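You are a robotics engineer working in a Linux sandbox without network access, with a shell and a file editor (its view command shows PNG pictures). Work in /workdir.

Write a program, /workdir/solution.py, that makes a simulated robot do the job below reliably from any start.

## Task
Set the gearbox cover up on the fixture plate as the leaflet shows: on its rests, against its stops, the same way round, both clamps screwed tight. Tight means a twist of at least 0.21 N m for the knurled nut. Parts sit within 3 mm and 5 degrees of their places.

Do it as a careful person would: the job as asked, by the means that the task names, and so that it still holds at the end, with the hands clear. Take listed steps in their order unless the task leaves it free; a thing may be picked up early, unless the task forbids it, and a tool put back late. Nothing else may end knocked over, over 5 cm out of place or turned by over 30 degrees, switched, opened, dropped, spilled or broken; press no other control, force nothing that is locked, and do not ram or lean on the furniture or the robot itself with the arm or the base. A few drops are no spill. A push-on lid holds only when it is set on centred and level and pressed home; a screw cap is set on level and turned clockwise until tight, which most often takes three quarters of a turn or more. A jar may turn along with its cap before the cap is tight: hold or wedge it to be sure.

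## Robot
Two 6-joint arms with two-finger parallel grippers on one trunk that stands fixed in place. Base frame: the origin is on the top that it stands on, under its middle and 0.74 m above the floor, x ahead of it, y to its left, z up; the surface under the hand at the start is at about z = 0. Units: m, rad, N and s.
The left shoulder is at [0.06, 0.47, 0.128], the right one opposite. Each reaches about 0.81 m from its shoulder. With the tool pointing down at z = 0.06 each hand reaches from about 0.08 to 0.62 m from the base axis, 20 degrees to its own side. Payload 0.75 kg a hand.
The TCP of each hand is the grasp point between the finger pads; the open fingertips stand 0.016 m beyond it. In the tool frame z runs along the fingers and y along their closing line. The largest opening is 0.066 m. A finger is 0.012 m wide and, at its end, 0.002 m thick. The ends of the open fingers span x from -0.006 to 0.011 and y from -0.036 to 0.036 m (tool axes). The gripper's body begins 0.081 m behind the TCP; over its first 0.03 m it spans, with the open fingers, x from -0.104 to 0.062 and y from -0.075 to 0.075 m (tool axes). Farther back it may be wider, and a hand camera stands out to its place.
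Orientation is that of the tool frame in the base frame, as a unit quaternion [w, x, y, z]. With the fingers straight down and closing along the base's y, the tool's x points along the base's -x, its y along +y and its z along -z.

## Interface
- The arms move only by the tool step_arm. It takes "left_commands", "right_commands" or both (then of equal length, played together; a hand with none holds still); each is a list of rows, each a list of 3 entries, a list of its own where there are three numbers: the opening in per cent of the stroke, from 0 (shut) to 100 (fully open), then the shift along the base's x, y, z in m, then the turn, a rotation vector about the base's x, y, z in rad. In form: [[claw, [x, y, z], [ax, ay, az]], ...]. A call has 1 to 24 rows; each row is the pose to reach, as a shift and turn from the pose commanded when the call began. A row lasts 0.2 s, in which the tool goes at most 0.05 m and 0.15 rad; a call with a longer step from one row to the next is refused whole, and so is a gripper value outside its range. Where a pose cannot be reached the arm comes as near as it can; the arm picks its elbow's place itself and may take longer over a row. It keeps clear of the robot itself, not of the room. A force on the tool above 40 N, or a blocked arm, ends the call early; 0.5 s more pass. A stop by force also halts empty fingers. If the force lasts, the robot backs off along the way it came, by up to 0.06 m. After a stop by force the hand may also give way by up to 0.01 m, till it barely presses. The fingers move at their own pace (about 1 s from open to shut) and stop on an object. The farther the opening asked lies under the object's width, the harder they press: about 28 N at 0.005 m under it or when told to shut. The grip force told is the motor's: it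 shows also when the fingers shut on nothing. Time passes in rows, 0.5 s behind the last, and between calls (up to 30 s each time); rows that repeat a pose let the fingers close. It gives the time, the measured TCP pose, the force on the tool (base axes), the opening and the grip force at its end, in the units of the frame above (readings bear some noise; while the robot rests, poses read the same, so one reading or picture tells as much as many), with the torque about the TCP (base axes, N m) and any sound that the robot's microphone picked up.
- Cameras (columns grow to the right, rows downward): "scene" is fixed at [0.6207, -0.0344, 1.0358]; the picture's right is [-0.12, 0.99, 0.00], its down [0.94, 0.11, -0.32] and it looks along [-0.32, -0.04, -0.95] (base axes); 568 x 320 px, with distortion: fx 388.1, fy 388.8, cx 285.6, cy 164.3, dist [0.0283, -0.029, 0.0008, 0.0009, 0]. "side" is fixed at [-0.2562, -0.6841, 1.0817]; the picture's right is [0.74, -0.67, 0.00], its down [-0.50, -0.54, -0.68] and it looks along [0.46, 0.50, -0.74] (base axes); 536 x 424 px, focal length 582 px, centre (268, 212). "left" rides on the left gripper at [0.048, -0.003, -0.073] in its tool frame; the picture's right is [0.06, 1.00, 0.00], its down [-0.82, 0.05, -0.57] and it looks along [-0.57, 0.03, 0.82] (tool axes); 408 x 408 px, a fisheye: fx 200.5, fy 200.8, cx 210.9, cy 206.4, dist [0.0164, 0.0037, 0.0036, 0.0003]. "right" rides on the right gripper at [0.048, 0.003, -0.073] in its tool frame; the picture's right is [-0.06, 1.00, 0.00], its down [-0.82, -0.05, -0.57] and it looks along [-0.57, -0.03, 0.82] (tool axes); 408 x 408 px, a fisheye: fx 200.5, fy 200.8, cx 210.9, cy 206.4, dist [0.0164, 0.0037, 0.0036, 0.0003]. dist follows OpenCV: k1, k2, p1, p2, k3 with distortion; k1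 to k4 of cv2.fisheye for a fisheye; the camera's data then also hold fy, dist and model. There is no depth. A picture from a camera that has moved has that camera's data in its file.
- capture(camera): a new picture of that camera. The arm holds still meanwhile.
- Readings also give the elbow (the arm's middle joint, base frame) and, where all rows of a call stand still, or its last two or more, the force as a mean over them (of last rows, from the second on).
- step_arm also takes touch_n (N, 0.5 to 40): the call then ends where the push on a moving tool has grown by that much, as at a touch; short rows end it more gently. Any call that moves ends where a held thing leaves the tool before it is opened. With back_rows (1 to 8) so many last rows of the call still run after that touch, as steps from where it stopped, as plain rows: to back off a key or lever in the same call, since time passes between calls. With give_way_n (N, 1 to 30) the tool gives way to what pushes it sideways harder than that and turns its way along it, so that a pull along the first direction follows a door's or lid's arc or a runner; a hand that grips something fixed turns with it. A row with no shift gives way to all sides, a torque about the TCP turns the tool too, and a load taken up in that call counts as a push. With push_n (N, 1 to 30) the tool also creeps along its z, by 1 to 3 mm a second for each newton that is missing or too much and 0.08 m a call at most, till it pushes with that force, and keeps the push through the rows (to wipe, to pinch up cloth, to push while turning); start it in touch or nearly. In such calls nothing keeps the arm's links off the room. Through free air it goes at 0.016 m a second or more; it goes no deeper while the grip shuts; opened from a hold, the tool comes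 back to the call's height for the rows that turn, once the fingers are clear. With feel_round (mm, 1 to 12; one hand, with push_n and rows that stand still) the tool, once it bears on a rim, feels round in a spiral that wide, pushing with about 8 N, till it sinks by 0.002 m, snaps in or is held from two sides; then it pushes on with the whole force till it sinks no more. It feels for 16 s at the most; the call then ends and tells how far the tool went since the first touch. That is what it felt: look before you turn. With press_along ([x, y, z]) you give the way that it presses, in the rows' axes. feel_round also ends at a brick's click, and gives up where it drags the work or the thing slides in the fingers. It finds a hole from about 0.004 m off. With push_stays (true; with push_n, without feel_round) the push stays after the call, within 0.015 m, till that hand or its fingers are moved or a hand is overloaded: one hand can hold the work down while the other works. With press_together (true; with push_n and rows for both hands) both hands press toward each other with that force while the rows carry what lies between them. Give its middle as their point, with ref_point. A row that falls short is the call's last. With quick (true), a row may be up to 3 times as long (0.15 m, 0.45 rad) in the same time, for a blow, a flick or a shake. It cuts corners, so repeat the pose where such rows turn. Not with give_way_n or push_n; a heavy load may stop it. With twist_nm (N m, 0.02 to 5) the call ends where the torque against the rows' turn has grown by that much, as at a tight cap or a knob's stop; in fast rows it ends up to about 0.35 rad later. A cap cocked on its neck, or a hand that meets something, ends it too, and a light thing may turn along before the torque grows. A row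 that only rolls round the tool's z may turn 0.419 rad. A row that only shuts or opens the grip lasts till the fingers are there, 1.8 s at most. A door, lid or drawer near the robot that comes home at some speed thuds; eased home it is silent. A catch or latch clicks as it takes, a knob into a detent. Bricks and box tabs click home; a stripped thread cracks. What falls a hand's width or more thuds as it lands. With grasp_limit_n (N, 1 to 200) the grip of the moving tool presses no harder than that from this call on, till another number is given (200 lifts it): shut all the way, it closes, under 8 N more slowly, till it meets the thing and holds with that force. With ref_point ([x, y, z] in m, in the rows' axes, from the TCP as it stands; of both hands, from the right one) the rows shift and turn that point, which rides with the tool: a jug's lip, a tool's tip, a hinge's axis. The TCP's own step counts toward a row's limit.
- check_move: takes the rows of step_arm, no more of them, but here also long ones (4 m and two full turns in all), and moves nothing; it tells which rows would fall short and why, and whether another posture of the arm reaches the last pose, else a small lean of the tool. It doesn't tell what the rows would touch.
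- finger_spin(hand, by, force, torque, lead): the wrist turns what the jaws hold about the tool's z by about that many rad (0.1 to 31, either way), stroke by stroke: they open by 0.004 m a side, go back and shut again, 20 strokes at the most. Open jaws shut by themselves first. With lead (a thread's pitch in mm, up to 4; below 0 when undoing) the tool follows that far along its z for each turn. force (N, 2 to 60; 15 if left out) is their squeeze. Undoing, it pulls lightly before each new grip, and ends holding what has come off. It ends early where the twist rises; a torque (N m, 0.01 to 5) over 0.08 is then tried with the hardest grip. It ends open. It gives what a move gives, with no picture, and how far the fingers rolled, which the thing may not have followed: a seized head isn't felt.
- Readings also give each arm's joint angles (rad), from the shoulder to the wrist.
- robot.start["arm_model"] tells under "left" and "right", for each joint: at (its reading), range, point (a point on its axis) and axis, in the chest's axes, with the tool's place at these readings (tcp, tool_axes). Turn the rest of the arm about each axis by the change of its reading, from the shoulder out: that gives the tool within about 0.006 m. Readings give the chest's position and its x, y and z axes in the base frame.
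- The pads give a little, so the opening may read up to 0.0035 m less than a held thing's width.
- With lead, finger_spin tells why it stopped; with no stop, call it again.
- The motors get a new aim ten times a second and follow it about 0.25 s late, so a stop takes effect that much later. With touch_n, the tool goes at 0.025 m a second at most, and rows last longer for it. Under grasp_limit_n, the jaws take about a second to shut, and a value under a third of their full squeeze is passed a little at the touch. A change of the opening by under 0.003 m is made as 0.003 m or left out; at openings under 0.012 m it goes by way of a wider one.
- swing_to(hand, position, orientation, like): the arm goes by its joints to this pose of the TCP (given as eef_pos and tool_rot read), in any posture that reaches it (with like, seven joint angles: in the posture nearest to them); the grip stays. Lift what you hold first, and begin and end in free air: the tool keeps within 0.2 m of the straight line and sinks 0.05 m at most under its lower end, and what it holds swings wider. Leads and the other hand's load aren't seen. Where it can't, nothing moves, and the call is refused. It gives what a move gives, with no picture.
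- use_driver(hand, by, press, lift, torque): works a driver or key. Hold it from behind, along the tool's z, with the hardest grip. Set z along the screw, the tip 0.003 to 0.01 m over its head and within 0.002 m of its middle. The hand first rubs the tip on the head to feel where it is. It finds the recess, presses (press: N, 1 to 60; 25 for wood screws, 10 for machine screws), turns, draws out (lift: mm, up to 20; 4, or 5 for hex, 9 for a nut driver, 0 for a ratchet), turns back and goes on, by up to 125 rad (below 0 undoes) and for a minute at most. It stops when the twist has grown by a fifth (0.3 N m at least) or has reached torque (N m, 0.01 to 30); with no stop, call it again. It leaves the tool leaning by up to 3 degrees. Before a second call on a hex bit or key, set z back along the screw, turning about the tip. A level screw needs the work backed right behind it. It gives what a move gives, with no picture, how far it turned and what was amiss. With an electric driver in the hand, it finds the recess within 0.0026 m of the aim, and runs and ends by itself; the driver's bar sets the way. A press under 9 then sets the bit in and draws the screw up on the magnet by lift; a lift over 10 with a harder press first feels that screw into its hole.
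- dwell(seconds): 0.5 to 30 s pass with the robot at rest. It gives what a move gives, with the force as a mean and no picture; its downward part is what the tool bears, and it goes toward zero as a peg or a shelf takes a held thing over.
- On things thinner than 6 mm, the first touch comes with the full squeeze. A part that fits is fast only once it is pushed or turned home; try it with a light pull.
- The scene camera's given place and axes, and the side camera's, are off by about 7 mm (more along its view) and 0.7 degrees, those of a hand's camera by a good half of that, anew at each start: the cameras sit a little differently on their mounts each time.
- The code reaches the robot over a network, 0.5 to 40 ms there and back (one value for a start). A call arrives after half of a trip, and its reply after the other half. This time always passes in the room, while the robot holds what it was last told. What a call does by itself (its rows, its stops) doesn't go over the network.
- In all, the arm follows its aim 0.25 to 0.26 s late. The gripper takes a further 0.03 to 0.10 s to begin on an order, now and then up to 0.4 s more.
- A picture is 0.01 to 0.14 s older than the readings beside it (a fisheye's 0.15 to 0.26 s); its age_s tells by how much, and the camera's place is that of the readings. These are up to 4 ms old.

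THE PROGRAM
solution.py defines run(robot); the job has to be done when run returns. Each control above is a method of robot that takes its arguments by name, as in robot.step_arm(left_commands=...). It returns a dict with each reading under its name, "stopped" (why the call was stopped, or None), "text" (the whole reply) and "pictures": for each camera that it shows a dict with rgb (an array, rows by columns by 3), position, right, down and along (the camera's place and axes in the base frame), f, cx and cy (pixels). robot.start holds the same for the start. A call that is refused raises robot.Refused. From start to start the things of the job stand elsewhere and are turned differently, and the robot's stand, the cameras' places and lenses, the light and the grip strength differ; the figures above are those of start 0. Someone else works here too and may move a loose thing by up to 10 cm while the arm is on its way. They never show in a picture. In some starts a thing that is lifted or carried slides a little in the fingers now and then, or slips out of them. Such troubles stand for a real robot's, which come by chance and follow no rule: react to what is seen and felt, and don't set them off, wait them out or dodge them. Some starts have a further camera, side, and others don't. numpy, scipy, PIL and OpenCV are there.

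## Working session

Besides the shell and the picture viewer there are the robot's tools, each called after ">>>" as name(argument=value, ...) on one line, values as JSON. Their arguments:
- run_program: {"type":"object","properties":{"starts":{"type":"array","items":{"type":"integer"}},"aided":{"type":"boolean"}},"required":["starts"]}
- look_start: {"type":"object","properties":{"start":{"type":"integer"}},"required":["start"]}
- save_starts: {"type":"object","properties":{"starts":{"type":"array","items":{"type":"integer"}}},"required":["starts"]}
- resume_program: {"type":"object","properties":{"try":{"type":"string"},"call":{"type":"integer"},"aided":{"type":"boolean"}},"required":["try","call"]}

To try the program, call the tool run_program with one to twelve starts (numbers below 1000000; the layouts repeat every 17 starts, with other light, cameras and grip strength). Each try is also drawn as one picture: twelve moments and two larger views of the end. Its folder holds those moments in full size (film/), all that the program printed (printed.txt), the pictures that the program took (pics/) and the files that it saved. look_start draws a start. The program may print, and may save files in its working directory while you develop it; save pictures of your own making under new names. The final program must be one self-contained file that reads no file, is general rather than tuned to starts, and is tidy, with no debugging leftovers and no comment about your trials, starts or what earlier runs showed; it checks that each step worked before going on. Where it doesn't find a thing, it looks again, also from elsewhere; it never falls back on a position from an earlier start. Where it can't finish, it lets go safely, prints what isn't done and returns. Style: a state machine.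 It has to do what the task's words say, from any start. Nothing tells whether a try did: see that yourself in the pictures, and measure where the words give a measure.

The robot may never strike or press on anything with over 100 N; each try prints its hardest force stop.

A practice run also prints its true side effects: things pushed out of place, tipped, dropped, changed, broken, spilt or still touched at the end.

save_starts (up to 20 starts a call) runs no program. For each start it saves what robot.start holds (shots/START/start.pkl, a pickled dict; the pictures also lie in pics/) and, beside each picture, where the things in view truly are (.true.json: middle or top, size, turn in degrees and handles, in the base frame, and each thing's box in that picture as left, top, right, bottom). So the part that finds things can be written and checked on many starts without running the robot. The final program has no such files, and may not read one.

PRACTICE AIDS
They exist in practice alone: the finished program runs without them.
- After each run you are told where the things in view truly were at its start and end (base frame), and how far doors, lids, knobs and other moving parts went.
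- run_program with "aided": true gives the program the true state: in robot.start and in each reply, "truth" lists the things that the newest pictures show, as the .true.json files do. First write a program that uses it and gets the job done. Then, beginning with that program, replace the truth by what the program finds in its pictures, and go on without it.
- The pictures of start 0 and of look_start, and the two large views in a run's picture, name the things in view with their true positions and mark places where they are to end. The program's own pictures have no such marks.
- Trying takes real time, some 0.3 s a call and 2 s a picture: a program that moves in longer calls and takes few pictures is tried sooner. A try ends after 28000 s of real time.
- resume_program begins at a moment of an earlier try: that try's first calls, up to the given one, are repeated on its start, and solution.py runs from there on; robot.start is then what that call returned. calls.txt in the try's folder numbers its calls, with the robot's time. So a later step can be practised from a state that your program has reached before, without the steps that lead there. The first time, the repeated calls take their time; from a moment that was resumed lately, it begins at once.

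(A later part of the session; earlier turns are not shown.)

```bash
cd /workdir; cat src/c_view.py src/d_plate.py src/e_parts.py src/f_match.py
```

```text
# ----------------------------------------------------------------------------------------------
# Pictures
# ----------------------------------------------------------------------------------------------

def picture_pose(picture):
    return axes_pose(picture["right"], picture["down"], picture["along"], picture["position"])


def sample(image, pixels):
    """Bilinear samples of an image at an array of pixel positions; 0 outside it."""
    flat = pixels.reshape(-1, pixels.shape[-2], 2).astype(np.float32)
    return cv2.remap(image, flat, None, cv2.INTER_LINEAR).reshape(pixels.shape[:-1] + image.shape[2:])


def grid(x_range, y_range, spacing, height=0.0):
    x, y = np.meshgrid(np.arange(*x_range, spacing), np.arange(*y_range, spacing))
    return np.stack([x, y, np.full_like(x, height)], -1)


class View:
    """A picture of a hand's fisheye camera, and where it was taken from."""

    def __init__(self, picture, arm):
        self.rgb = picture["rgb"].astype(np.float32)
        self.gray = self.rgb.mean(2)
        self.focal = np.array([picture["f"], picture["fy"]])
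        self.centre = np.array([picture["cx"], picture["cy"]])
        self.warp = np.r_[picture["dist"][::-1], 1.0]
        self.joints = arm.nominal_joints(picture_pose(picture) @ inv(arm.nominal_mount))
        self.tool = arm.forward(self.joints)
        self.pose = self.tool @ arm.mount
        self.free = self.unhidden(arm.width + 1.5 * MM)
        logs = np.log(self.rgb + 12)
        self.tint = logs[..., [0, 2]] - logs[..., 1:2] - arm.cast
        self.tone = np.dstack([self.gray, self.rgb[..., [0, 2]] - self.rgb[..., 1:2]])
        self.level = cv2.GaussianBlur(self.gray, (0, 0), 4) + 25

    @cached_property
    def edges(self):
        """The structure tensor of brightness and colour: its entries xx, xy and yy."""
        soft = cv2.GaussianBlur(self.tone, (0, 0), 0.6)
        across, down = (cv2.Scharr(soft, cv2.CV_32F, dx, 1 - dx) / (32 * self.level[..., None]) for dx in (1, 0))
        return np.dstack([(across * across).sum(2), (across * down).sum(2), (down * down).sum(2)])

    @cached_property
    def colours(self):
        """For each material, how much each pixel looks like it, from 0 to 1."""
        def ramp(values, none, full):
            return np.clip((values - none) / (full - none), 0, 1).astype(np.float32)

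        red, blue = self.tint[..., 0], self.tint[..., 1]
        lit = ramp(self.gray, 25, 45)
        return {"red": ramp(red, 0.35, 0.65),
                "brass": ramp(blue, -0.28, -0.5) * ramp(blue, -1.1, -0.85) * ramp(np.abs(red - 0.2), 0.35, 0.2) * lit,
                "grey": ramp(np.hypot(red, blue), 0.2, 0.07) * lit,
                "steel": ramp(np.hypot(red, blue), 0.3, 0.12) * ramp(self.gray, 75, 110),
                "blue": ramp(red, -0.15, -0.33) * ramp(blue, 0.05, 0.2),
                "wood": ramp(blue, -0.05, -0.13) * ramp(red, 0.35, 0.25) * lit}

    def unhidden(self, opening):
        """1 where the picture shows the room rather than the hand itself or the lens's rim."""
        free = np.zeros(self.gray.shape, np.uint8)
        cv2.circle(free, tuple(self.centre.astype(int).tolist()), 222, 1, -1)
        free[round(self.centre[1] + 0.9 * self.focal[1]):] = 0
        free[:2] = free[-2:] = free[:, :2] = free[:, -2:] = 0
        for side in (1, -1):
            sections = finger_sections(opening, side, np.linspace(16.5, -76, 16) * MM)
            corners = self.project(carried(self.tool, sections))
            for pair in zip(corners, corners[1:]):
                cv2.fillConvexPoly(free, cv2.convexHull(np.vstack(pair).round().astype(np.int32)), 0)
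        return free.astype(np.float32)

    def pixels(self, local):
        """Pixel positions of points in the camera's frame."""
        across = np.hypot(local[..., 0], local[..., 1]) + 1e-12
        angle = np.minimum(np.arctan2(across, local[..., 2]), 1.7)
        scale = angle * np.polyval(self.warp, angle * angle) / across
        return local[..., :2] * scale[..., None] * self.focal + self.centre

    def project(self, points):
        return self.pixels((points - self.pose[:3, 3]) @ self.pose[:3, :3])

    def local_rays(self, pixels):
        plane = (np.asarray(pixels, float) - self.centre) / self.focal
        angle = radius = norm(plane, axis=-1, keepdims=True) + 1e-12
        for _ in range(5):
            angle = radius / np.polyval(self.warp, angle * angle)
        return np.concatenate([plane * np.sin(angle) / radius, np.cos(angle)], -1)

    def rays(self, pixels):
        return self.local_rays(pixels) @ self.pose[:3, :3].T

    def ground(self, pixels, height):
        """Where the rays through some pixels meet a level plane."""
        rays = self.rays(pixels)
        return self.pose[:3, 3] + rays * (self.pose[2, 3] - height) / np.maximum(-rays[..., 2:], 1e-3)

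    def shows(self, points):
        return sample(self.free, self.project(np.atleast_2d(points))) > 0.99


# ----------------------------------------------------------------------------------------------
# The fixture plate. Its frame lies in the middle of its top; x runs from column 1 to 9, y from
# row A to F.
# ----------------------------------------------------------------------------------------------

PITCH = 25 * MM
BOARD_TOP, PLATE_TOP = 12 * MM, 34 * MM
PLATE_HALF = np.array([122, 84]) * MM
REST_HOLES, STOP_HOLES, STUD_HOLES = ("C3", "C7", "D5"), ("D2", "E3", "E7"), ("B3", "B7")
HOLE_NAMES = [row + column for row in "ABCDEF" for column in "123456789"]


def hole(name):
    return np.array([int(name[1]) - 5, "ABCDEF".index(name[0]) - 2.5, 0]) * PITCH


HOLES = np.array([hole(name) for name in HOLE_NAMES])
LETTERING = np.array([(x, -75 * MM, 0) for x in HOLES[:9, 0]] + [(-112 * MM, y, 0) for y in HOLES[::9, 1]])
LETTER_PATCH = grid((-3 * MM, 3.1 * MM), (-3 * MM, 3.1 * MM), MM).reshape(-1, 3)
RIM = np.array([(x, side * PLATE_HALF[1], 0, 0, side, 0) for x in np.linspace(-0.115, 0.115, 24) for side in (1, -1)]
               + [(side * PLATE_HALF[0], y, 0, side, 0, 0) for y in np.linspace(-0.078, 0.078, 16) for side in (1, -1)])


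@dataclass
class PlateSighting:
    pose: np.ndarray    # as seen from the view's pose; it may be a little out of level
    holes: np.ndarray   # the holes that were measured, in the plate's frame
    pixels: np.ndarray  # and where they are in the picture


def fit_points(view, pose, points, pixels, rounds=3):
    """The pose that brings points onto their pixels, and the remaining errors."""
    weights = np.ones((len(points), 1))
    for _ in range(rounds):
        def residual(change):
            seen = view.project(carried(pose @ twist(change), points))
            return np.r_[((seen - pixels) * weights).ravel(), change * [30, 30, 30, 10, 10, 10]]
        pose = pose @ twist(gauss_newton(residual, 6, 1))
        errors = norm(view.project(carried(pose, points)) - pixels, axis=1)
        weights = 1 / np.hypot(1, errors[:, None] / max(0.5, np.median(errors)))
    return pose, errors


def hole_lattice(view, near):
    """A pose on the lattice of holes around a point, and the lattice points that show a hole."""
    ground = grid((near[0] - 0.22, near[0] + 0.22), (near[1] - 0.22, near[1] + 0.22), MM, PLATE_TOP)
    pixels = view.project(ground)
    top = cv2.GaussianBlur(sample(view.gray, pixels), (0, 0), 1.3)
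    ring = cv2.circle(np.zeros((17, 17), np.uint8), (8, 8), 8, 1)
    low, high = cv2.erode(top, ring), cv2.dilate(top, ring)
    spots = ((top == cv2.erode(top, np.ones((13, 13)))) & (top < 0.85 * low) & (high < 1.5 * low) & (low < 180)
             & (sample(view.free, pixels) > 0.99))
    points, pixels = ground[spots], pixels[spots]
    steps = points[:, None] - points
    neighbours = np.abs(norm(steps, axis=2) - PITCH) < 4 * MM
    if neighbours.sum() < 12:
        return None
    bearing = np.arctan2(steps[..., 1], steps[..., 0])
    yaw = np.angle(np.exp(4j * bearing[neighbours]).sum()) / 4
    square = neighbours & (np.cos(4 * (bearing - yaw)) > 0.8)
    seed = np.argmax(square.sum(1) + 0.2 * square @ square.sum(1) - norm(points - view.pose[:3, 3], axis=1))
    pose = shift(points[seed]) @ turn(EZ * yaw)
    for radius, tolerance in ((40, 4), (60, 4), (85, 4), (120, 4), (250, 2.5), (250, 2.5)):
        eye, rays = carried(inv(pose), view.pose[:3, 3]), view.rays(pixels) @ pose[:3, :3]
        hits = eye - rays * eye[2] / rays[:, 2:]
        nodes = np.round(hits / PITCH) * PITCH
        good = (norm(hits - nodes, axis=1) < tolerance * MM) & (norm(nodes, axis=1) < radius * MM)
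        if good.sum() < 4:
            return None
        pose, _ = fit_points(view, pose, nodes[good], pixels[good])
    return pose, nodes[good]


def plate_doubts(view, pose, shade):
    """How much in a view speaks against the plate's rim and white lettering being at a pose."""
    def probe(points):
        pixels = view.project(carried(pose, points))
        return sample(view.gray, pixels) / shade, sample(view.free, pixels) > 0.99

    def plate_like(points):
        level, shown = probe(points)
        return (level > 0.6) & (level < 1.4), shown

    inside, shown_inside = plate_like(RIM[:, :3] - 3 * MM * RIM[:, 3:])
    outside, shown_outside = plate_like(RIM[:, :3] + 12 * MM * RIM[:, 3:])
    marks, shown = probe(LETTERING[:, None] + LETTER_PATCH)
    lettered = marks.max(1) > 1.25 * marks.min(1)
    return ((shown_inside & ~inside).sum() + 0.6 * (shown_outside & outside).sum()
            + np.where(lettered, -1, 2)[shown.all(1)].sum())


def measure_plate(view, pose):
    """Refine a pose of the plate on the centres of its holes."""
    patch = grid((-8 * MM, 8.1 * MM), (-8 * MM, 8.1 * MM), 0.5 * MM).reshape(-1, 3)
    radius = norm(patch, axis=1)
    for _ in range(2):
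        pixels = view.project(carried(pose, HOLES[:, None] + patch))
        shade = sample(view.gray, pixels)
        ring = shade[:, (radius > 6 * MM) & (radius < 8 * MM)]
        low, level, high = np.percentile(ring, (5, 50, 95), axis=1)
        darkest = shade[:, radius < 3 * MM].min(1)
        dark = np.clip((level[:, None] - shade) / (level - darkest + 2)[:, None] * 2 - 0.5, 0, 1) * (radius < 5.5 * MM)
        facing = unit(view.pose[:3, 3] - carried(pose, HOLES)) @ pose[:3, 2]
        good = ((high - low < 0.3 * level) & (darkest < 0.7 * level) & (dark.sum(1) > 32) & (dark.sum(1) < 200)
                & (facing > 0.45) & (sample(view.free, pixels).min(1) > 0.99))
        if good.sum() < 8:
            return None
        centres = HOLES[good] + dark[good] @ patch / dark[good].sum(1, keepdims=True)
        holes, pixels = HOLES[good] - 0.7 * MM * EZ, view.project(carried(pose, centres))
        pose, errors = fit_points(view, pose, holes, pixels)
    good = errors < 1.0
    return PlateSighting(pose, holes[good], pixels[good]) if good.sum() >= max(8, 0.75 * len(good)) else None


def find_plate(view, expected=None):
    """Find the plate in a view. An expected pose is favoured where the view leaves doubt."""
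    near = view.ground(view.centre, PLATE_TOP) if expected is None else expected[:3, 3]
    lattice = hole_lattice(view, near)
    if lattice is None:
        return None
    origin, nodes = lattice
    shade = np.median(sample(view.gray, view.project(carried(origin, nodes + 7 * MM * EX))))
    readings = []
    for quarter, seed in itertools.product(range(4), HOLES):
        layout = turn(EZ * quarter * math.pi / 2) @ shift(-seed)
        strays = (np.abs(carried(inv(layout), nodes)[:, :2]) > PLATE_HALF - 10 * MM).any(1).sum()
        if strays <= 2 + 0.1 * len(nodes):
            pose = origin @ layout
            familiar = expected is not None and norm(difference(expected, pose) * [1, 1, 0, 0, 0, 0.1]) < 6 * MM
            readings.append((plate_doubts(view, pose, shade) + 3 * strays - 15 * familiar, pose))
    readings.sort(key=lambda reading: reading[0])
    if not readings or (len(readings) > 1 and readings[0][0] > readings[1][0] - 8):
        return None
    return measure_plate(view, readings[0][1])


# ----------------------------------------------------------------------------------------------
# The things on the table. Each part's z points up when it is fitted. A pin's frame lies under its
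# head, that of all else in the underside; cover and clamps are fitted with the plate's axes.
# ----------------------------------------------------------------------------------------------

@dataclass(eq=False)
class Kind:
    name: str
    colour: str
    solids: list                                # the main body comes first
    marks: list = field(default_factory=list)   # further edges that show: holes and spots
    spacing: float = 2.5 * MM                   # of the points in its outline
    count: int = 1
    entry: float = 0.0                          # how high over its seat it meets what guides it there

    @cached_property
    def skin(self):
        return np.vstack([solid.skin(2 * self.spacing) for solid in self.solids])

    @property
    def round(self):
        return self.solids[0].round

    @property
    def middle(self):
        return self.solids[0].pose[:3, 3]


def circle(diameter, z, at=(0, 0)):
    return cylinder(diameter, (z, z), at)


PEG = 10 * MM
REST = Kind("rest", "brass", [cylinder(15.5, (0, 16)), cylinder(6, (-10, 0))], count=3, entry=PEG)
STOP = Kind("stop", "red", [cylinder(18.2, (0, 32)), cylinder(6, (-10, 0))], count=3, entry=PEG)
COVER = Kind("cover", "grey", [box((-64.7, 64.7), (-27, 27), (0, 18)), cylinder(31, (18, 26), at=(17, 0))],
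             [circle(19, 26, at=(17, 0))] + [circle(6, 18, at=(x, y)) for x in (-58.5, 58.5) for y in (-21, 21)],
             spacing=4 * MM, entry=45 * MM)
CLAMP = Kind("clamp", "blue", [box((-9, 9), (-29.5, 26), (34, 42)), box((-9, 9), (-29.5, -20), (0, 34))],
             [circle(9, 42)], spacing=3 * MM, count=2, entry=27 * MM)
NUT = Kind("nut", "steel", [cylinder(27.2, (5, 15)), cylinder(14, (0, 5))], [circle(9, 15), circle(9, 0)],
           count=2, entry=19 * MM)
PART_KINDS = (COVER, CLAMP, STOP, REST, NUT)   # the easiest to recognise come first

BOARD = Kind("board", "wood", [box((-160, 160), (-350, 350), (0, 12))]
             + [cylinder(18, (12, 23), at=(x, y)) for x in (-45, 20) for y in (175, 230, 285)], spacing=8 * MM)
HOLDER = Kind("clamp holder", "grey", [box((-40, 40), (-65, 65), (0, 8))]
              + [cylinder(6, (8, 48), at=(0, y)) for y in (-40, 40)]
              + [box((12, 26), (y - 9, y + 9), (8, 42)) for y in (-40, 40)], spacing=5 * MM)
LEAFLET_LEAN = turn(EY * 28 * DEG)
LEAFLET = Kind("leaflet", "grey", [box((0, 1), (-210, 210), (0, 292)).placed(LEAFLET_LEAN)], spacing=10 * MM)
PLATE = Kind("plate", "grey", [box((-122, 122), (-84, 84), (-22, 0))]
             + [cylinder(7, (0, 61), hole(name)[:2] / MM) for name in STUD_HOLES])


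@dataclass(eq=False)
class Thing:
    kind: Kind
    pose: np.ndarray
    score: float = 0.0        # how well it matched the pictures
    confirmed: bool = False   # by a look from close by

    @property
    def middle(self):
        return carried(self.pose, self.kind.middle)

    @property
    def tilt(self):
        return angle_between(self.pose[:3, 2], EZ)

    @property
    def solids(self):
        return [solid.placed(self.pose) for solid in self.kind.solids]

    def overlaps(self, other):
        return min(self.solids[0].distance(other.middle), other.solids[0].distance(self.middle)) < 3 * MM


# ----------------------------------------------------------------------------------------------
# Finding things: their edges, drawn into several views, are matched with the edges seen there
# ----------------------------------------------------------------------------------------------

SIGHT_STEPS = np.array([1, 2.5, 5, 8, 12, 17, 24, 32, 44])[:, None, None] * MM
# How far a thing may well be from where it is supposed: along the base's axes, and about them.
FREE = np.r_[[20 * MM] * 3, [30 * DEG] * 3]
LYING = np.r_[20 * MM, 20 * MM, 2 * MM, [10 * DEG] * 3]
STANDING = np.r_[20 * MM, 20 * MM, 0.8 * MM, 0.02 * DEG, 0.02 * DEG, 30 * DEG]


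class Outline:
    """The edges of a thing as a view would show them."""

    def __init__(self, thing, view):
        kind, self.view = thing.kind, view
        eye = carried(inv(thing.pose), view.pose[:3, 3])
        points, tangents = map(np.vstack, zip(*(solid.edges(eye, kind.spacing) for solid in kind.solids + kind.marks)))
        sight = points + SIGHT_STEPS * unit(eye - points)
        bare = np.min([solid.distance(sight).min(0) for solid in kind.solids], axis=0) > -0.3 * MM
        points, tangents = carried(thing.pose, points[bare]), tangents[bare] @ thing.pose[:3, :3].T
        shown = view.shows(points)
        self.share = shown.mean()
        points, tangents = points[shown], tangents[shown]
        self.pixels = view.project(points)
        # How the pixels move with a shift of the thing, and with a turn about its middle.
        self.slide = (view.project(points[:, None] + MM * np.eye(3)) - self.pixels[:, None]) / MM
        self.normals = unit((tangents[:, None] @ self.slide)[:, 0, ::-1] * [1, -1])
        push = (self.slide @ self.normals[..., None])[..., 0]
        self.slopes = np.hstack([push, np.cross(points - thing.middle, push)])

    def support(self, shifts):
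        """For each shift of the thing, the sum over the points of how clearly an edge runs there."""
        xx, xy, yy = np.moveaxis(sample(self.view.edges, self.pixels + np.tensordot(shifts, self.slide, (1, 1))), -1, 0)
        x, y = self.normals.T
        return (((xx - yy) * (x * x - y * y) + 4 * xy * x * y) / (xx + yy + 0.025 ** 2)).sum(1)

    def offsets(self, reach):
        """How far along its normal the nearest clear edge lies from each point, and its weight."""
        steps = np.arange(-4.5, 4.6, 0.5)
        tones = sample(self.view.tone, self.pixels[:, None] + steps[:, None] * self.normals[:, None])
        change = norm(tones[:, 3:] - tones[:, :-3], axis=2) / sample(self.view.level, self.pixels)[:, None]
        steps = steps[:-3] + 0.75
        before, peak, after = change[:, :-2], change[:, 1:-1], change[:, 2:]
        merit = ((peak >= before) & (peak >= after)) * peak / (peak + 0.1) * np.exp(-0.5 * (steps[1:-1] / reach) ** 2)
        best = np.arange(len(merit)), merit.argmax(1)
        fraction = (after - before)[best] / (2 * (2 * peak - before - after)[best] + 1e-6)
        return steps[1:-1][best[1]] + 0.5 * np.clip(fraction, -0.5, 0.5), merit[best] ** 2 * min(1.0, 25 / len(merit))


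def outlines(thing, views):
    near = [view for view in views if unit(thing.middle - view.pose[:3, 3]) @ view.pose[:3, 2] > 0.1]
    return [outline for outline in (Outline(thing, view) for view in near) if len(outline.pixels) >= 8]


def edge_scores(lines, shifts):
    return sum(line.support(shifts) for line in lines) / sum(len(line.pixels) / line.share ** 0.5 for line in lines)


def colour_share(thing, views):
    """How much of the main body has its kind's colour."""
    body = thing.solids[0]
    points = carried(body.pose, np.array(list(itertools.product((-0.55, 0, 0.55), repeat=3))) * body.half)
    found = np.concatenate([sample(view.colours[thing.kind.colour], view.project(points))[view.shows(points)]
                            for view in views])
    return found.mean() if len(found) else 0.0


def refined(thing, views, freedom, axes=np.eye(3)):
    """Draw a thing onto the nearest edges. Freedom says how far it may well be off along and about the axes."""
    start, kind, score = thing.pose @ shift(thing.kind.middle), thing.kind, 0.0
    both = np.kron(np.eye(2), axes)
    stiffness = both / freedom ** 2 @ both.T
    if kind.round:
        stiffness[3:, 3:] += np.outer(start[:3, 2], start[:3, 2]) / DEG ** 2
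    pose = start
    for reach in (2.5, 2, 1.5, 1.2, 1, 1):
        lines = outlines(Thing(kind, pose @ shift(-kind.middle)), views)
        if not lines:
            return Thing(kind, thing.pose)
        offsets, weights = map(np.concatenate, zip(*(line.offsets(reach) for line in lines)))
        slopes, gone, step = np.vstack([line.slopes for line in lines]), difference(start, pose), np.zeros(6)
        for _ in range(3):
            trust = slopes.T * weights / (1 + ((offsets - slopes @ step) / (0.6 * reach)) ** 2)
            step = np.linalg.solve(trust @ slopes + stiffness, trust @ offsets - stiffness @ gone)
        pose, score = displaced(pose, step), edge_scores(lines, step[None, :3])[0]
    thing = Thing(kind, pose @ shift(-kind.middle))
    thing.score = score * min(1.0, 0.3 + 2 * colour_share(thing, views))
    return thing


def best_match(kind, poses, views, radius, step=1.3 * MM, keep=5):
    """The best fit of a thing to views, starting from poses that may be off by a radius on the level."""
    shifts = grid((-radius, radius + 1e-6), (-radius, radius + 1e-6), step).reshape(-1, 3)
    rough = []
    for pose in poses:
        lines = outlines(Thing(kind, pose), views)
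        if lines:
            scores = edge_scores(lines, shifts)
            rough.append(Thing(kind, shift(shifts[scores.argmax()]) @ pose, scores.max()))
    rough.sort(key=lambda thing: -thing.score)
    fits = [refined(thing, views, STANDING if abs(thing.pose[2, 2]) > 0.999 else LYING) for thing in rough[:keep]]
    return max(fits, key=lambda thing: thing.score, default=None)


def attitudes(kind):
    """The ways in which a part may lie."""
    def all_round(count, *tilts):
        return [turn(EZ * 2 * math.pi * k / count) @ turn(tilt) for tilt in tilts for k in range(count)]

    if kind is COVER:
        return all_round(48, 0 * EY)
    if kind is CLAMP:
        return all_round(24, 0 * EY, 90 * DEG * EY, -90 * DEG * EY, 180 * DEG * EY)
    tilts = (36, 58, 90, 130) if kind is NUT else (72, 90, 108)
    return all_round(1, 0 * EY, 180 * DEG * EY) + all_round(16, *np.outer(tilts, DEG * EY))


def resting_poses(kind, place, floors):
    """A part in each attitude on each floor, with its middle over a place."""
    poses = []
    for attitude, floor in itertools.product(attitudes(kind), floors):
        middle = carried(attitude, kind.middle)
        poses.append(shift(*place[:2] - middle[:2], floor - carried(attitude, kind.skin)[:, 2].min()) @ attitude)
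    return poses


def best_views(views, place, count=4):
    showing = [view for view in views if view.shows(place + grid((-0.008, 0.01), (-0.008, 0.01), 0.008)).mean() > 0.7]
    return sorted(showing, key=lambda view: norm(view.pose[:3, 3] - place))[:count]


def colour_map(views, colour, ground):
    """How much a level grid of points shows a colour, as a mean over the views that see them."""
    total, weight = np.zeros((2,) + ground.shape[:2], np.float32)
    for view in views:
        pixels, distance = view.project(ground), norm(ground - view.pose[:3, 3], axis=2)
        trust = sample(view.free, pixels) * (distance < 0.42) * (0.25 / distance) ** 3
        total += trust * sample(view.colours[colour], pixels)
        weight += trust
    return total / (weight + 0.3)


def footprint_kernels(kind, spacing):
    """Filters that answer to a part's main body seen from above, against its surroundings."""
    body = Solid(np.eye(4), kind.solids[0].half, kind.round)
    reach = math.ceil((norm(body.half) + 9 * MM) / spacing) * spacing
    cells = grid((-reach, reach + 1e-6), (-reach, reach + 1e-6), spacing)
    for attitude in attitudes(kind):
        if attitude[2, 2] > -0.01 and attitude[0, 1] <= 0:
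            off = np.min([body.placed(attitude).distance(cells + z * MM * EZ) for z in (-6, -3, 0, 3, 6)], axis=0)
            inside, around = off < -MM, (off > 2 * MM) & (off < 9 * MM)
            yield (inside / inside.sum() - around / around.sum()).astype(np.float32)


def colour_spots(kind, views, region):
    """Places where the views agree on a patch of a part's colour and shape, each with its clearness."""
    ground, kernels = grid(*region, 2 * MM), list(footprint_kernels(kind, 2 * MM))
    heights = np.array([10, 21, 32, 44, 57]) * MM
    maps = [colour_map(views, kind.colour, ground + height * EZ) for height in heights]
    layers = [np.max([cv2.filter2D(shown, -1, kernel) for kernel in kernels], axis=0) for shown in maps]
    best, span = np.max(layers, axis=0), 2 * round(max(kind.solids[0].half) / (2.5 * MM)) + 1
    peaks = (best == cv2.dilate(best, np.ones((span, span)))) & (best > 0.15)
    spots = ground[peaks] + heights[np.argmax(layers, axis=0)[peaks], None] * EZ
    return sorted(zip(spots, best[peaks]), key=lambda entry: -entry[1])
```

```bash
cd /workdir; cat src/g_world.py src/h_plan.py
```

```text
# ----------------------------------------------------------------------------------------------
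# What is known of the table, and ways round it
# ----------------------------------------------------------------------------------------------

TABLE = box((-1000, 2000), (-2000, 2000), (-100, 0))
STANDS = [cylinder(110, (0, 30)), cylinder(50, (0, 1100))] + [   # of the scene camera and of the arms
    cylinder(diameter, (0, height), (60, y)) for diameter, height in ((205, 25), (130, 190)) for y in (-470, 470)]
UNSURVEYED = [box((150, 700), (-520, 420), (0, 100)), box((500, 700), (-300, 230), (0, 280))]
HOLDER_PLACE, LEAFLET_PLACE = np.array([[60, -230, 12], [171, 25, 0]]) * MM   # roughly, from the board's middle
LEAFLET_STAND = box((0, 110), (-212, 212), (0, 294)).placed(LEAFLET_LEAN)
FINGER_ROOM = box((-25, 27), (-62, 62), (-81, 17))
CRUISE = 66 * MM   # fingers and load travel at least this high, above any loose part
# Scores of a match that is worth a close look, that is believed after one, and that needs none.
LEAST_SCORE, SURE_SCORE, GOOD_SCORE = 0.3, 0.43, 0.62
DOWN = turn(EY * math.pi)


def lowered(yaw, pitch=0.0, roll=0.0):
    """The tool pointing down; with a positive pitch, the fingers swing away from the camera's side."""
    return turn(EZ * yaw) @ turn(-EY * pitch) @ turn(EX * roll) @ DOWN


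class World:
    """The plate, the furniture and the parts, as they were last seen."""

    def __init__(self, arms):
        self.arms = arms
        self.plate = None
        self.board = self.holder = None
        self.furniture = list(UNSURVEYED)
        self.loose, self.fitted = [], []
        self.refuted = []   # supposed parts that a close look did not confirm

    @property
    def parts(self):
        return self.loose + self.fitted

    def obstacles(self, arm=None, without=()):
        """Everything that an arm's hand must not meet."""
        solids = [TABLE] + STANDS + self.furniture
        if self.plate is not None:
            solids += Thing(PLATE, self.plate).solids
        solids += [solid for part in self.parts if part not in without for solid in part.solids]
        for other in self.arms:
            if arm is not None and other is not arm:
                solids += [solid.placed(other.pose) for solid in HAND_BODY + [FINGER_ROOM]]
        return solids

    def floors(self, place):
        """The heights that a part near a place may rest on."""
        heights = []
        for slab in (Thing(PLATE, self.plate), self.holder, self.board):
            body = slab.solids[0]
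            off = (np.abs(carried(inv(body.pose), place)) - body.half)[:2].max()
            if off < 12 * MM:
                heights.append(body.pose[2, 3] + body.half[2])
            if off < -12 * MM:
                return heights
        return heights + [0.0]

    def find_furniture(self, views):
        ground = grid((0.0, 0.8), (-0.65, 0.65), 4 * MM, BOARD_TOP)
        contrast = colour_map(views, "wood", ground) - colour_map(views, "blue", ground)
        cover = cv2.blur(contrast, tuple(np.round(BOARD.solids[0].half[:2] / (2 * MM)).astype(int).tolist()))
        guess = shift(ground.reshape(-1, 3)[cover.argmax()] * [1, 1, 0])
        board = best_match(BOARD, [guess @ turn(EZ * k * DEG) for k in range(-4, 5)], views, 16 * MM, 2 * MM, 2)
        if board is None or board.score < 0.25:
            raise Setback("the board was not found")
        self.board = board = Thing(BOARD, levelled(board.pose, 0))
        holder = best_match(HOLDER, [board.pose @ shift(HOLDER_PLACE)], views, 0.03, 2 * MM)
        leaflet = best_match(LEAFLET, [board.pose @ shift(LEAFLET_PLACE)], views, 0.08, 2 * MM)
        if leaflet is None or leaflet.score < 0.25:
            raise Setback("the leaflet was not found")
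        self.holder = holder if holder and holder.score > 0.25 else Thing(HOLDER, board.pose @ shift(HOLDER_PLACE))
        self.furniture = board.solids + self.holder.solids + [LEAFLET_STAND.placed(leaflet.pose)]

    def identify(self, kind, place, views, radius=8 * MM):
        """The part of a kind that the views show near a place, if any."""
        views = best_views(views, place)
        part = best_match(kind, resting_poses(kind, place, self.floors(place)), views, radius) if views else None
        if part is None or part.score < LEAST_SCORE:
            return None
        return part if gap(self.furniture + STANDS, part.solids[0].skin(6 * MM)) > -4 * MM else None

    def credit(self, part):
        """How much to believe in a part: less far from the board, and where one was sought in vain."""
        return (part.score - 1.2 * self.board.solids[0].distance(part.middle)
                - 0.15 * sum(part.overlaps(other) for other in self.refuted if other.kind is part.kind))

    def find_parts(self, kind, views, known, region):
        """The parts of a kind that the views show in a region, besides the known parts."""
        found, tried = [], 0
        for spot, clearness in colour_spots(kind, views, region):
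            sure = sum(part.kind is kind and part.score > GOOD_SCORE for part in known + found)
            if tried > kind.count + 9 or (sure >= kind.count and clearness < 0.45):
                break
            taken = [solid for part in known + found for solid in part.solids] + self.furniture[-1:] + STANDS
            if gap(taken + (self.board.solids[1:] if kind is NUT else []), spot[None]) < 2 * MM:
                continue
            tried += 1
            part = self.identify(kind, spot, views)
            if part is not None and not any(part.overlaps(other) for other in known):
                rivals = [other for other in found if part.overlaps(other)]
                if all(part.score > other.score for other in rivals):
                    found = [other for other in found if other not in rivals] + [part]
        return found

    def gone(self, part, views):
        """Whether views with a clear sight of a part's place show that it is no longer there."""
        others = [solid for other in self.parts if other is not part for solid in other.solids]
        clear = [view for view in best_views(views, part.middle)
                 if gap(others, np.linspace(part.middle, view.pose[:3, 3], 40)) > 4 * MM]
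        return len(clear) > 0 and colour_share(part, clear) < 0.12

    def update(self, views, region):
        """Bring the loose parts in a region (ranges of x and y) up to date with some views."""
        def inside(part):
            return all(low < value < high for value, (low, high) in zip(part.middle, region))

        self.loose = [part for part in self.loose if not (inside(part) and self.gone(part, views))]
        known = self.fitted + [part for part in self.loose if not inside(part)]
        for part in filter(inside, self.loose):
            seen = refined(part, best_views(views, part.middle), STANDING if part.tilt < 2 * DEG else LYING)
            if seen.score > GOOD_SCORE:
                part.pose, part.score = seen.pose, seen.score
                known.append(part)
        for kind in PART_KINDS:
            wanted = kind.count - sum(part.kind is kind for part in self.fitted)
            found = self.find_parts(kind, views, known, region) if wanted else []
            old = [part for part in self.loose if part.kind is kind and not any(map(part.overlaps, found))]
            best = sorted(found + old, key=self.credit, reverse=True)[:wanted]
            self.loose = [part for part in self.loose if part.kind is not kind] + best
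            known += [part for part in best if part.score > SURE_SCORE and part not in known]


def gap(solids, points, limit=0.05):
    """The least distance between points and solids, as far as it is under a limit."""
    middle = points.mean(0)
    radius = norm(points - middle, axis=1).max()
    near = [solid for solid in solids if solid.distance(middle) < radius + limit]
    return min([limit] + [solid.distance(points).min() for solid in near])


def hand_gap(solids, pose, tips):
    """The room around a hand; tips are the points of its fingers and of what they hold."""
    return min(gap(solids, carried(pose, tips)), gap(solids, carried(pose, BODY_POINTS)) - 5 * MM)


def raised(arm, pose, height):
    """A pose lifted to a height, and drawn toward the shoulder if that would stretch the arm."""
    rise = max(0.0, height - pose[2, 3])
    wrist = pose[:3, 3] - pose[:3, 2] * HAND_LENGTH - arm.shoulder
    reach = math.sqrt(max(max(norm(wrist), 0.55) ** 2 - (wrist[2] + rise) ** 2, 0.01))
    pull = min(1.0, reach / norm(wrist[:2])) - 1
    return shift(wrist[0] * pull, wrist[1] * pull, rise) @ pose


def route(arm, goal, solids, tips):
    """The lowest clear way from where the arm is to a pose, as joint values."""
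    start = arm.pose
    margin = min(15 * MM, hand_gap(solids, start, tips) - MM, hand_gap(solids, goal, tips) - MM)
    floors = [CRUISE - (tips @ pose[2, :3]).min() for pose in (start, goal)]
    for height in np.r_[0, max(start[2, 3], goal[2, 3], *floors) + np.array([0, 15, 30, 50, 80, 120, 170]) * MM]:
        first, second = raised(arm, start, max(height, floors[0])), raised(arm, goal, max(height, floors[1]))
        up, down = arm.line(start, first), arm.line(second, goal)
        if up is None or down is None:
            continue
        begin, end = arm.inverse(first), arm.inverse(second)
        count = math.ceil(max(np.abs(end - begin) / [0.05, 0.05, 0.07, 0.1, 0.1, 0.12]) + 1e-6)
        path = up + list(np.linspace(begin, end, count + 1)[1:]) + down
        if all(hand_gap(solids, arm.forward(joints), tips) >= margin for joints in path):
            return path
    return None


def vantage(arm, orientation, point, distance, above=10 * DEG):
    """The tool pose from which the camera sees a point a little off its axis, clear of the fingers."""
    sight = carried(arm.mount, np.array([0, -math.sin(above), math.cos(above)]) * distance)
    return shift(point) @ orientation @ shift(-sight)


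def spread(entries, distance, count):
    """Choose entries that lie far apart, beginning with the first."""
    chosen = entries[:1]
    while len(chosen) < min(count, len(entries)):
        chosen.append(max(entries, key=lambda entry: min(distance(entry, other) for other in chosen)))
    return chosen


SIGHTING_SCATTER = np.array([0.35 * MM] * 3 + [0.12 * DEG] * 3)


def calibration_poses(arm, world, count=10):
    """Views of the plate that together tell the most about an arm that is not yet calibrated."""
    solids, tips, size = world.obstacles(arm), finger_points(STROKE), len(BUILD_ERRORS)
    poses = [vantage(arm, lowered(yaw * DEG, pitch * DEG, roll * DEG), world.plate[:3, 3], distance)
             for yaw, pitch, roll, distance
             in itertools.product(range(0, 360, 30), (-45, -15, 15), (-30, 0, 30), (0.18, 0.3))]
    postures = [arm.inverse(pose) for pose in poses if arm.strain(pose) < 0.7 and hand_gap(solids, pose, tips) > 0.025]
    local = [inv(arm.forward(joints) @ arm.mount) @ world.plate for joints in postures]
    slopes = np.zeros((len(postures), 6, size))
    for k, step in enumerate(0.05 * np.eye(size)):
        arm.adjust(step)
        slopes[..., k] = [difference(world.plate, arm.forward(joints) @ arm.mount @ seen) / SIGHTING_SCATTER / 0.05
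                          for joints, seen in zip(postures, local)]
    arm.adjust(np.zeros(size))
    gains, known, chosen = slopes.transpose(0, 2, 1) @ slopes, np.eye(size), []
    for _ in range(count):
        best = np.argmax(np.linalg.slogdet(known + gains)[1])
        known, gains[best] = known + gains[best], 0
        chosen.append(postures[best])
    return [arm.forward(joints) for joints in sorted(chosen, key=lambda joints: joints[5])]


def calibrate(arms, sightings, plate):
    """Fit the arms' calibrations to sightings (arm, view, plate's pose) of the plate.

    Returns the plate's pose and the misfit of each sighting in standard deviations.
    """
    seen = [(arm, view.joints, inv(view.pose) @ pose) for arm, view, pose in sightings]

    def misfits(vector):
        for arm, calibration in zip(arms, vector[3:].reshape(len(arms), -1)):
            arm.adjust(calibration)
        pose = plate @ shift(*vector[:2] * MM, 0) @ turn(EZ * vector[2] * DEG)
        return pose, np.array([difference(pose, arm.forward(joints) @ arm.mount @ local) / SIGHTING_SCATTER
                               for arm, joints, local in seen])

    fit = least_squares(lambda vector: np.r_[misfits(vector)[1].ravel(), vector[3:]],
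                        np.zeros(3 + len(BUILD_ERRORS) * len(arms)), loss="soft_l1", f_scale=2.0, max_nfev=40)
    pose, errors = misfits(fit.x)
    return pose, np.sqrt((errors ** 2).mean(1))


# ----------------------------------------------------------------------------------------------
# Planning: which hand takes a part how, and by which way the part gets to its site
# ----------------------------------------------------------------------------------------------

STEEPEST_TILT = 48 * DEG   # of a hand that works near the table
HANDOVER_COST, STAGING_COST = 2.5, 2.0
MEETING_PLACES = [np.array([0.3, 0.0, height]) for height in (0.13, 0.17, 0.21, 0.25)]
BACK_OFF = shift(0, 0, -70 * MM)   # from a meeting of the hands, in the tool frame


@dataclass(eq=False)
class Grasp:
    pose: np.ndarray   # of the tool, in the part's frame
    width: float

    @property
    def slant(self):
        return angle_between(self.pose[:3, 2], -EZ)


def pinches(point, width, depth, pitches, yaws=(0,), roll=0, off_centre=1.5):
    """Grasps on a point of a part, which the fingertips pass by a depth (millimetres and degrees)."""
    contact = np.array([off_centre * MM, 0, FINGER[0, 0] - depth * MM])
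    return [Grasp(shift(np.array(point) * MM) @ lowered(yaw * DEG, pitch * DEG, roll * DEG) @ shift(-contact),
                  width * MM) for yaw in yaws for pitch in pitches]


FROM_ABOVE = (0, 15, -15, 30, -30)
BY_THE_PEG = pinches((0, 0, -8), 6, 4.5, (105, -105, 120, -120)) + pinches((0, 0, -6), 6, 4, (180,))
GRASPS = {
    REST: pinches((0, 0, 10), 16, 6, FROM_ABOVE) + BY_THE_PEG,
    STOP: pinches((0, 0, 19), 19, 8, FROM_ABOVE) + BY_THE_PEG,
    COVER: pinches((2, 0, 11), 55, 7, FROM_ABOVE, (0, 180)),
    CLAMP: (pinches((0, -10, 38), 18, 7, (0, 15, -15), (90, 270))
            + pinches((0, 20, 38), 8, 6, (-15, 0, 15), (90, 270), roll=90)
            + pinches((0, -25, 8), 18, 5, (180, 160, -160), (90, 270))),
    NUT: (pinches((0, 0, 10), 28, 5, FROM_ABOVE + (45, -45), off_centre=0)
          + pinches((0, 0, 10), 28, 4.5, (90, -90, 105, -105, 150, -150, 180))),
}


@dataclass
class Stance:
    """A hand at a part."""
    arm: Arm
    grasp: Grasp
    tool: np.ndarray
    opening: float   # of the fingers before they shut, or after they let go
    cost: float


@dataclass
class Way:
    """One trip of a part. Where the two stances belong to different arms, it is handed over."""
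    take: Stance
    put: Stance
    target: Thing
    cost: float


def spins(kind, step):
    """The turns about its z that leave a part as it is."""
    return [turn(EZ * angle * DEG) for angle in range(0, 360, step if kind.round else 360)]


@cache
def pairings(kind, give, take):
    """Poses of a taking hand, in the frame of a giving one, in which the hands keep clear of each other."""
    def fingers(grasp):
        return np.vstack([finger_points(grasp.width + room * MM) for room in (0, 7, 14)])

    tips, whole = cKDTree(fingers(give)), cKDTree(np.vstack([fingers(give), BODY_POINTS]))
    poses = [inv(give.pose) @ spin @ take.pose for spin in spins(kind, 90)]
    return [pose for pose in poses if angle_between(pose[:3, 2], EZ) > 70 * DEG
            and tips.query(carried(pose, fingers(take)))[0].min() > 3.5 * MM
            and whole.query(carried(pose, BODY_POINTS))[0].min() > 20 * MM]


class Planner:
    """Finds the cheapest way for one part, in the world as it is now."""

    def __init__(self, world, part):
        self.world, self.part, self.kind = world, part, part.kind
        self.solids = world.obstacles(without=[part])
        self.stance = cache(self.best_stance)

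    def best_stance(self, place, arm, grasp):
        """The easiest way for an arm to have a grasp on the part at a place, if there is one."""
        pose = along_axis(place.pose[:3, 2], place.pose[:3, 3]) if self.kind.round else place.pose
        options = []
        for spin in spins(self.kind, 15):
            tool = pose @ spin @ grasp.pose
            tilt, twisted = angle_between(tool[:3, 2], -EZ), abs(tool[2, 1])
            if tilt < STEEPEST_TILT and (twisted < 0.1 or not self.kind.round):
                effort = arm.strain(tool) + 0.5 * arm.strain(shift(EZ * 40 * MM) @ tool)
                options.append((effort + 1.5 * tilt ** 2 + 0.02 * arm.inverse(tool)[5] ** 2, tool))
        best = None
        for effort, tool in sorted(options, key=lambda option: option[0]):
            if effort > (best.cost if best else 4.0):
                break
            for room, penalty in ((14 * MM, 0.0), (8 * MM, 0.8)):
                opening = min(STROKE, grasp.width + room)
                clear = hand_gap(self.solids, shift(EZ * 4 * MM) @ tool, finger_points(opening))
                cost = effort + penalty + (max(0.0, 6.5 * MM - clear) / (2 * MM)) ** 2
                if (clear > 1.5 * MM and (best is None or cost < best.cost)
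                        and hand_gap(self.solids, tool, finger_points(opening)) > 0.5 * MM):
                    best = Stance(arm, grasp, tool, opening, cost)
        return best

    def stances(self, place):
        found = (self.stance(place, arm, grasp) for arm in self.world.arms for grasp in GRASPS[self.kind])
        return [stance for stance in found if stance]

    def best_way(self, takes, target, final, handing=True):
        """The cheapest trip to a target that begins with one of some stances, if there is one."""
        ways = []
        for take in takes:
            puts = [self.stance(target, take.arm, take.grasp)]
            if handing and take.grasp.slant > 70 * DEG:
                puts += [put for put in self.stances(target)
                         if put.arm is not take.arm and pairings(self.kind, take.grasp, put.grasp)]
            for put in puts:
                if put and not (final and self.kind is NUT and put.grasp.slant > 6 * DEG):
                    ways.append(Way(take, put, target,
                                    take.cost + put.cost + HANDOVER_COST * (put.arm is not take.arm)))
        return min(ways, key=lambda way: way.cost, default=None)

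    def stages(self):
        """Free places where the part can be put down upright, those that suit both arms first."""
        world, kind = self.world, self.kind
        if kind in (REST, STOP):
            poses = [world.plate @ shift(hole(name)) for name in HOLE_NAMES
                     if name not in REST_HOLES + STOP_HOLES + STUD_HOLES]
            outline = kind.skin[kind.skin[:, 2] >= 0]
        else:
            board = world.board.solids[0]
            spots = carried(world.board.pose, grid((-0.14, 0.15), (-0.2, 0.3), 0.02, BOARD_TOP).reshape(-1, 3))
            yaws = [0] if kind.round else np.arange(0, 360, 30) * DEG
            poses = [shift(spot) @ turn(EZ * yaw) for spot in spots for yaw in yaws]
            poses = [pose for pose in poses
                     if board.distance(carried(pose, kind.skin * [1, 1, 0])).max() < (15 if kind is COVER else 1) * MM]
            outline = kind.skin * [1, 1, 0]
        poses.sort(key=lambda pose: max(norm(pose[:2, 3] - arm.shoulder[:2]) for arm in world.arms))
        free = (pose for pose in poses if gap(self.solids, carried(pose, outline + EZ * 9 * MM)) > 8 * MM)
        return [Thing(kind, pose) for pose in itertools.islice(free, 150 if kind is COVER else 10)]

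    def plan(self, takes, site, direct=True):
        """The first trip of the part toward its site: right there, or to a stage for a new grasp."""
        best = self.best_way(takes, site, True) if direct else None
        if best is None or best.cost > STAGING_COST + best.take.cost:
            for stage in self.stages():
                first = self.best_way(takes, stage, False)
                onward = first and self.best_way(self.stances(stage), site, True, handing=False)
                if onward:
                    first.cost += onward.cost + STAGING_COST
                    best = first if best is None or first.cost < best.cost else best
        return best

    def meeting(self, giver, give, taker, take):
        """The poses of the two hands for a handover."""
        angles = np.arange(-90, 91, 30) * DEG
        turns = [lowered(yaw * DEG, pitch, roll) for yaw in range(0, 360, 30) for pitch in angles for roll in angles]
        options = []
        for place, orientation in itertools.product(MEETING_PLACES, turns):
            here = shift(place) @ orientation
            effort = giver.strain(here) + 5 * place[2]
            for there in (here @ pairing for pairing in pairings(self.kind, give, take) if effort < 3):
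                comfort = sum(0.03 * (arm.inverse(pose)[[3, 5]] ** 2).sum()
                              for arm, pose in ((giver, here), (taker, there)))
                options.append((effort + taker.strain(there) + comfort, here, there))
        for effort, here, there in sorted(options, key=lambda option: option[0]):
            if effort < 6 and all(arm.strain(pose @ BACK_OFF) < 1.5 and self.apart(arm, pose)
                                  and hand_gap(self.solids, pose, finger_points(STROKE)) > 20 * MM
                                  for arm, pose in ((giver, here), (taker, there))):
                return here, there
        raise Setback("the hands find no way to meet")

    @staticmethod
    def apart(arm, pose):
        """Whether an arm's wrist stays on its own side."""
        return arm.side * (pose[1, 3] - pose[1, 2] * HAND_LENGTH) > 0.04
```

```bash
cd /workdir; cat dev/base.py dev/j.py dev/rp.py; ls runs runs/013_start7; ls dev
```

```text
# ---- development aids ----
import pickle, time, sys, os, glob, types
np.set_printoptions(precision=2,suppress=True,linewidth=170)
NAMES={'rest button':REST,'stop post':STOP,'cast gearbox cover':COVER,'heel clamp':CLAMP,'knurled nut':NUT}
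CENTRES={REST:(0,0,3),STOP:(0,0,11),COVER:(0,0,13),CLAMP:(0,-2,21),NUT:(0,0,7.5)}
LOG=[]; TRUTH=[]; TAG=['']; CALLS=[0]
def mmd(d): return np.round(np.asarray(d)*([1e3]*3+[1/DEG]*3),1).tolist()
def mm(d): return np.round(np.asarray(d)*1e3,1).tolist()
class Counted:
    def __init__(s,robot): s._r=robot; s.start=robot.start; s.Refused=robot.Refused
    def __getattr__(s,n):
        f=getattr(s._r,n)
        def g(**k):
            CALLS[0]+=1; r=f(**k)
            with open('replies.txt','a') as o: o.write('#%d %s %s\n   %s\n'%(CALLS[0],n,{a:(b if 'commands' not in a else '%d rows claw %.0f to %s'%(len(b),b[-1][0],mmd(np.r_[b[-1][1],b[-1][2]]))) for a,b in k.items()},'' if n=='capture' else r['text'].replace('\n',' | ')))
            return r
        return g
def _look(self):
    r=self.link.robot.capture(camera=self.name); p=r['pictures'][self.name]; v=View(p,self)
    v.truth=r.get('truth') or []; v.index=len(LOG); TRUTH[:]=v.truth
    e=dict(pic={k:x for k,x in p.items() if k!='rgb'},png=cv2.imencode('.png',p['rgb'])[1].tobytes(),arm=self.name,width=self.width,offset=self.offset.copy(),foot=self.foot.copy(),mount=self.mount.copy(),nominal=self.nominal_mount,truth=v.truth,tag=TAG[0],cast=self.cast.copy(),call=CALLS[0])
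    LOG.append(CALLS[0])
    with open('views.pkl','ab') as f: pickle.dump(e,f)
    return v
Arm.look=_look
def true_part(t,frame=np.eye(4)):
    k=NAMES[t['name']]
    return Thing(k,frame@shift(t['centre'])@turn(EZ*t['yaw']*DEG)@turn(EX*t['tilt']*DEG)@shift(-np.array(CENTRES[k])*MM))
def centre(th): return carried(th.pose,np.array(CENTRES[th.kind])*MM)
def true_things(robot):
    out=[]
    for t in robot.start['truth']:
        if not any(t['name']==o['name'] and t['centre']==o['centre'] for o in out): out.append(t)
    return out
def true_plate(T):
    t=[t for t in T if t['name']=='fixture plate'][0]
    return shift(*t['centre'][:2],PLATE_TOP)@turn(EZ*t['yaw']*DEG)
G=globals()
class _P(pickle.Pickler):
    def persistent_id(s,o):
        if isinstance(o,Counted): return ('robot',)
        if isinstance(o,Kind): return ('g',[k for k,v in G.items() if v is o][0])
        if isinstance(o,type) and G.get(o.__name__) is o and o.__module__==Arm.__module__: return ('g',o.__name__)
        if isinstance(o,types.MethodType): return ('m',o.__self__,o.__name__)
    def reducer_override(s,o):
        if isinstance(o,type): return NotImplemented
        if G.get(type(o).__name__) is type(o) and type(o).__module__==Arm.__module__ and not isinstance(o,Exception):
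            d=dict(o.__dict__)
            if isinstance(o,Link): d['readings']=None
            return (object.__new__,(type(o),),d)
        return NotImplemented
def checkpoint(obj,name=''):
    with open('cp_%04d_%s.pkl'%(CALLS[0],name),'wb') as f: _P(f).dump((CALLS[0],obj))
def restore(path,robot):
    class U(pickle.Unpickler):
        def persistent_load(s,p): return robot if p[0]=='robot' else G[p[1]] if p[0]=='g' else getattr(p[1],p[2])
    CALLS[0],obj=U(open(glob.glob('/workdir/runs/'+path)[0],'rb')).load()
    obj.link.readings=robot.start
    return obj
# ---- dev runner ----
RESUME=None; UNTIL=None; VERBOSE=1
def say(*a):
    with open('log.txt','a') as f: print(*a,file=f)
def terr(job,th):
    if not TRUTH or not hasattr(job,'frame'): return ''
    T=[t for t in TRUTH if NAMES.get(t['name']) is th.kind]
    if not T: return '?'
    c=carried(inv(job.frame),centre(th)); t=min(T,key=lambda t:norm(c-t['centre']))
    return 'err%s t%.0f/%d'%(mm(c-t['centre']),th.tilt/DEG,t['tilt'])
def brief(p): return '%s(%d,%d,%d t%.0f s%.2f)'%(p.kind.name,*(p.middle*1e3),p.tilt/DEG,p.score)
def wrap(cls,name,after):
    f=getattr(cls,name)
    def g(self,*a,**k):
        n=CALLS[0]; r=f(self,*a,**k); m=after(self,r,*a,**k)
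        if m is not None: say('    #%d+%d'%(n,CALLS[0]-n),name,m)
        return r
    setattr(cls,name,g)
wrap(Arm,'settle',lambda s,r,*a,**k:mmd(r))
wrap(Arm,'grip',lambda s,r,o,**k:'%s %.0f -> %.1f %s'%(s.name,o*1e3,s.width*1e3,r or ''))
wrap(Job,'lower',lambda s,r,arm,seat,h:'aim %.0f at %s F %s'%(h*1e3,mmd(difference(seat,arm.pose)),arm.reading('contact_force')))
_ml=Job.measure_load
def _measure(s):
    g=s.load.grasp.pose; _ml(s); m=shift(s.load.kind.middle)
    say('    #%d in hand'%CALLS[0],mm((inv(s.load.grasp.pose)@m)[:3,3]),'change',mmd(difference(inv(g)@m,inv(s.load.grasp.pose)@m)),terr(s,s.load.part))
Job.measure_load=_measure
_ip=Job.in_place
def _inp(seen,target):
    r=_ip(seen,target); say('    #%d in place'%CALLS[0],r,'%.2f'%seen.score,mm(seen.middle-target.middle),'tilt %.1f'%(seen.tilt/DEG),'' if seen.kind.round else 'yaw %.1f'%(difference(target.pose,seen.pose)[5]/DEG)); return r
Job.in_place=staticmethod(_inp)
def run(robot):
    robot=Counted(robot)
    if RESUME:
        job=restore(RESUME,robot); job.state=State[job.state]
    else: job=Job(robot)
    while job.state is not State.DONE:
        state=job.state; job.state=state.name; checkpoint(job,state.name); job.state=state; TAG[0]=state.name
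        if UNTIL and UNTIL(job): break
        n=CALLS[0]; t=time.process_time(); sb=job.setbacks; job.step(); m=''
        if state is State.CALIBRATE and 'truth' in robot.start and robot.start['truth']:
            job.frame=job.world.plate@inv(true_plate(true_things(robot))); m=mmd(untwist(job.frame))
        if state is State.SURVEY: m=' '.join(map(brief,job.world.loose))
        if state in(State.CHOOSE,State.INSPECT,State.CARRY) and job.site and job.part:
            w=job.way; d=lambda st:st.arm.name[0].upper()+'%.0f'%(st.grasp.slant/DEG)
            m='%s <- %s %s'%(job.site.name,brief(job.part),w and '%s>%s %s %.1f'%(d(w.take),d(w.put),'site' if w.target is job.site else 'stage%s'%mm(w.target.middle),w.cost))+(' '+terr(job,job.part) if state is State.INSPECT else '')
        say('#%d %s%s %.0fs cpu t=%.0f'%(n,state.name,' SETBACK' if job.setbacks>sb else '',time.process_time()-t,job.link.readings['clock']),m)
# offline replay helpers for Job runs
import sol,glob,pickle,os,time
exec(open('/workdir/dev/base.py').read(),sol.__dict__)
from sol import *
from ld import FA,entries,show,draw
class NoRobot:
    start=None;Refused=Exception
def last(s): return os.path.basename(sorted(glob.glob(f'/workdir/runs/*_start{s}'))[-1])
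def job_at(pat):
    j=restore(pat,Counted(NoRobot()));return j
def mk(e):
    a=FA(e['arm'],e['nominal'],e['offset'],e['mount'],e['width'],e['foot']);a.cast=e['cast']
    v=View(dict(e['pic'],rgb=cv2.imdecode(np.frombuffer(e['png'],np.uint8),1)),a);v.truth=e['truth'];v.tag=e['tag'];v.call=e['call'];v.arm=a
    return v
def views(run,lo=0,hi=1e9,tag=None): return [mk(e) for e in entries(run) if lo<e['call']<=hi and (tag is None or e['tag']==tag)]
def brief(p): return '%s(%d,%d,%d t%.0f s%.2f)'%(p.kind.name,*(p.middle*1e3),p.tilt/DEG,p.score)
runs:
002_start11
003_start0
004_start0
004_start13
004_start4
005_start1
006_start0
007_start1
007_start10
007_start11
007_start12
007_start2
007_start3
007_start4
007_start5
007_start6
007_start7
007_start8
007_start9
008_start7
009_start7
010_start7
011_start1
011_start7
012_start7
013_start1
013_start7

runs/013_start7:
calls.txt
cp_0000_CALIBRATE.pkl
cp_0049_SURVEY.pkl
cp_0074_CHOOSE.pkl
cp_0074_INSPECT.pkl
cp_0082_PICK.pkl
cp_0090_CARRY.pkl
cp_0091_PUT.pkl
cp_0157_RECOVER.pkl
film
film.png
log.txt
pics
printed.txt
replies.txt
solution.py
views.pkl
CAL.pkl
base.py
cal_004_start0.pkl
cal_004_start13.pkl
cal_004_start4.pkl
j.py
k0.py
k1.py
k2.py
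lay.py
ld.py
o1
o2
opt.py
rp.py
sight.pkl
sol.py
t1.py
t10.py
t11.py
t12.py
t13.py
t14.py
t15.py
t16.py
t17.py
t18.py
t19.py
t2.py
t20.py
t21.py
t22.py
t23.py
t3.py
t4.py
t5.py
t6.py
t7.py
t8.py
t9.py
x1.py
x2.py
x3.py
x4.py
xall.py
xkin.py
xlib.py
```

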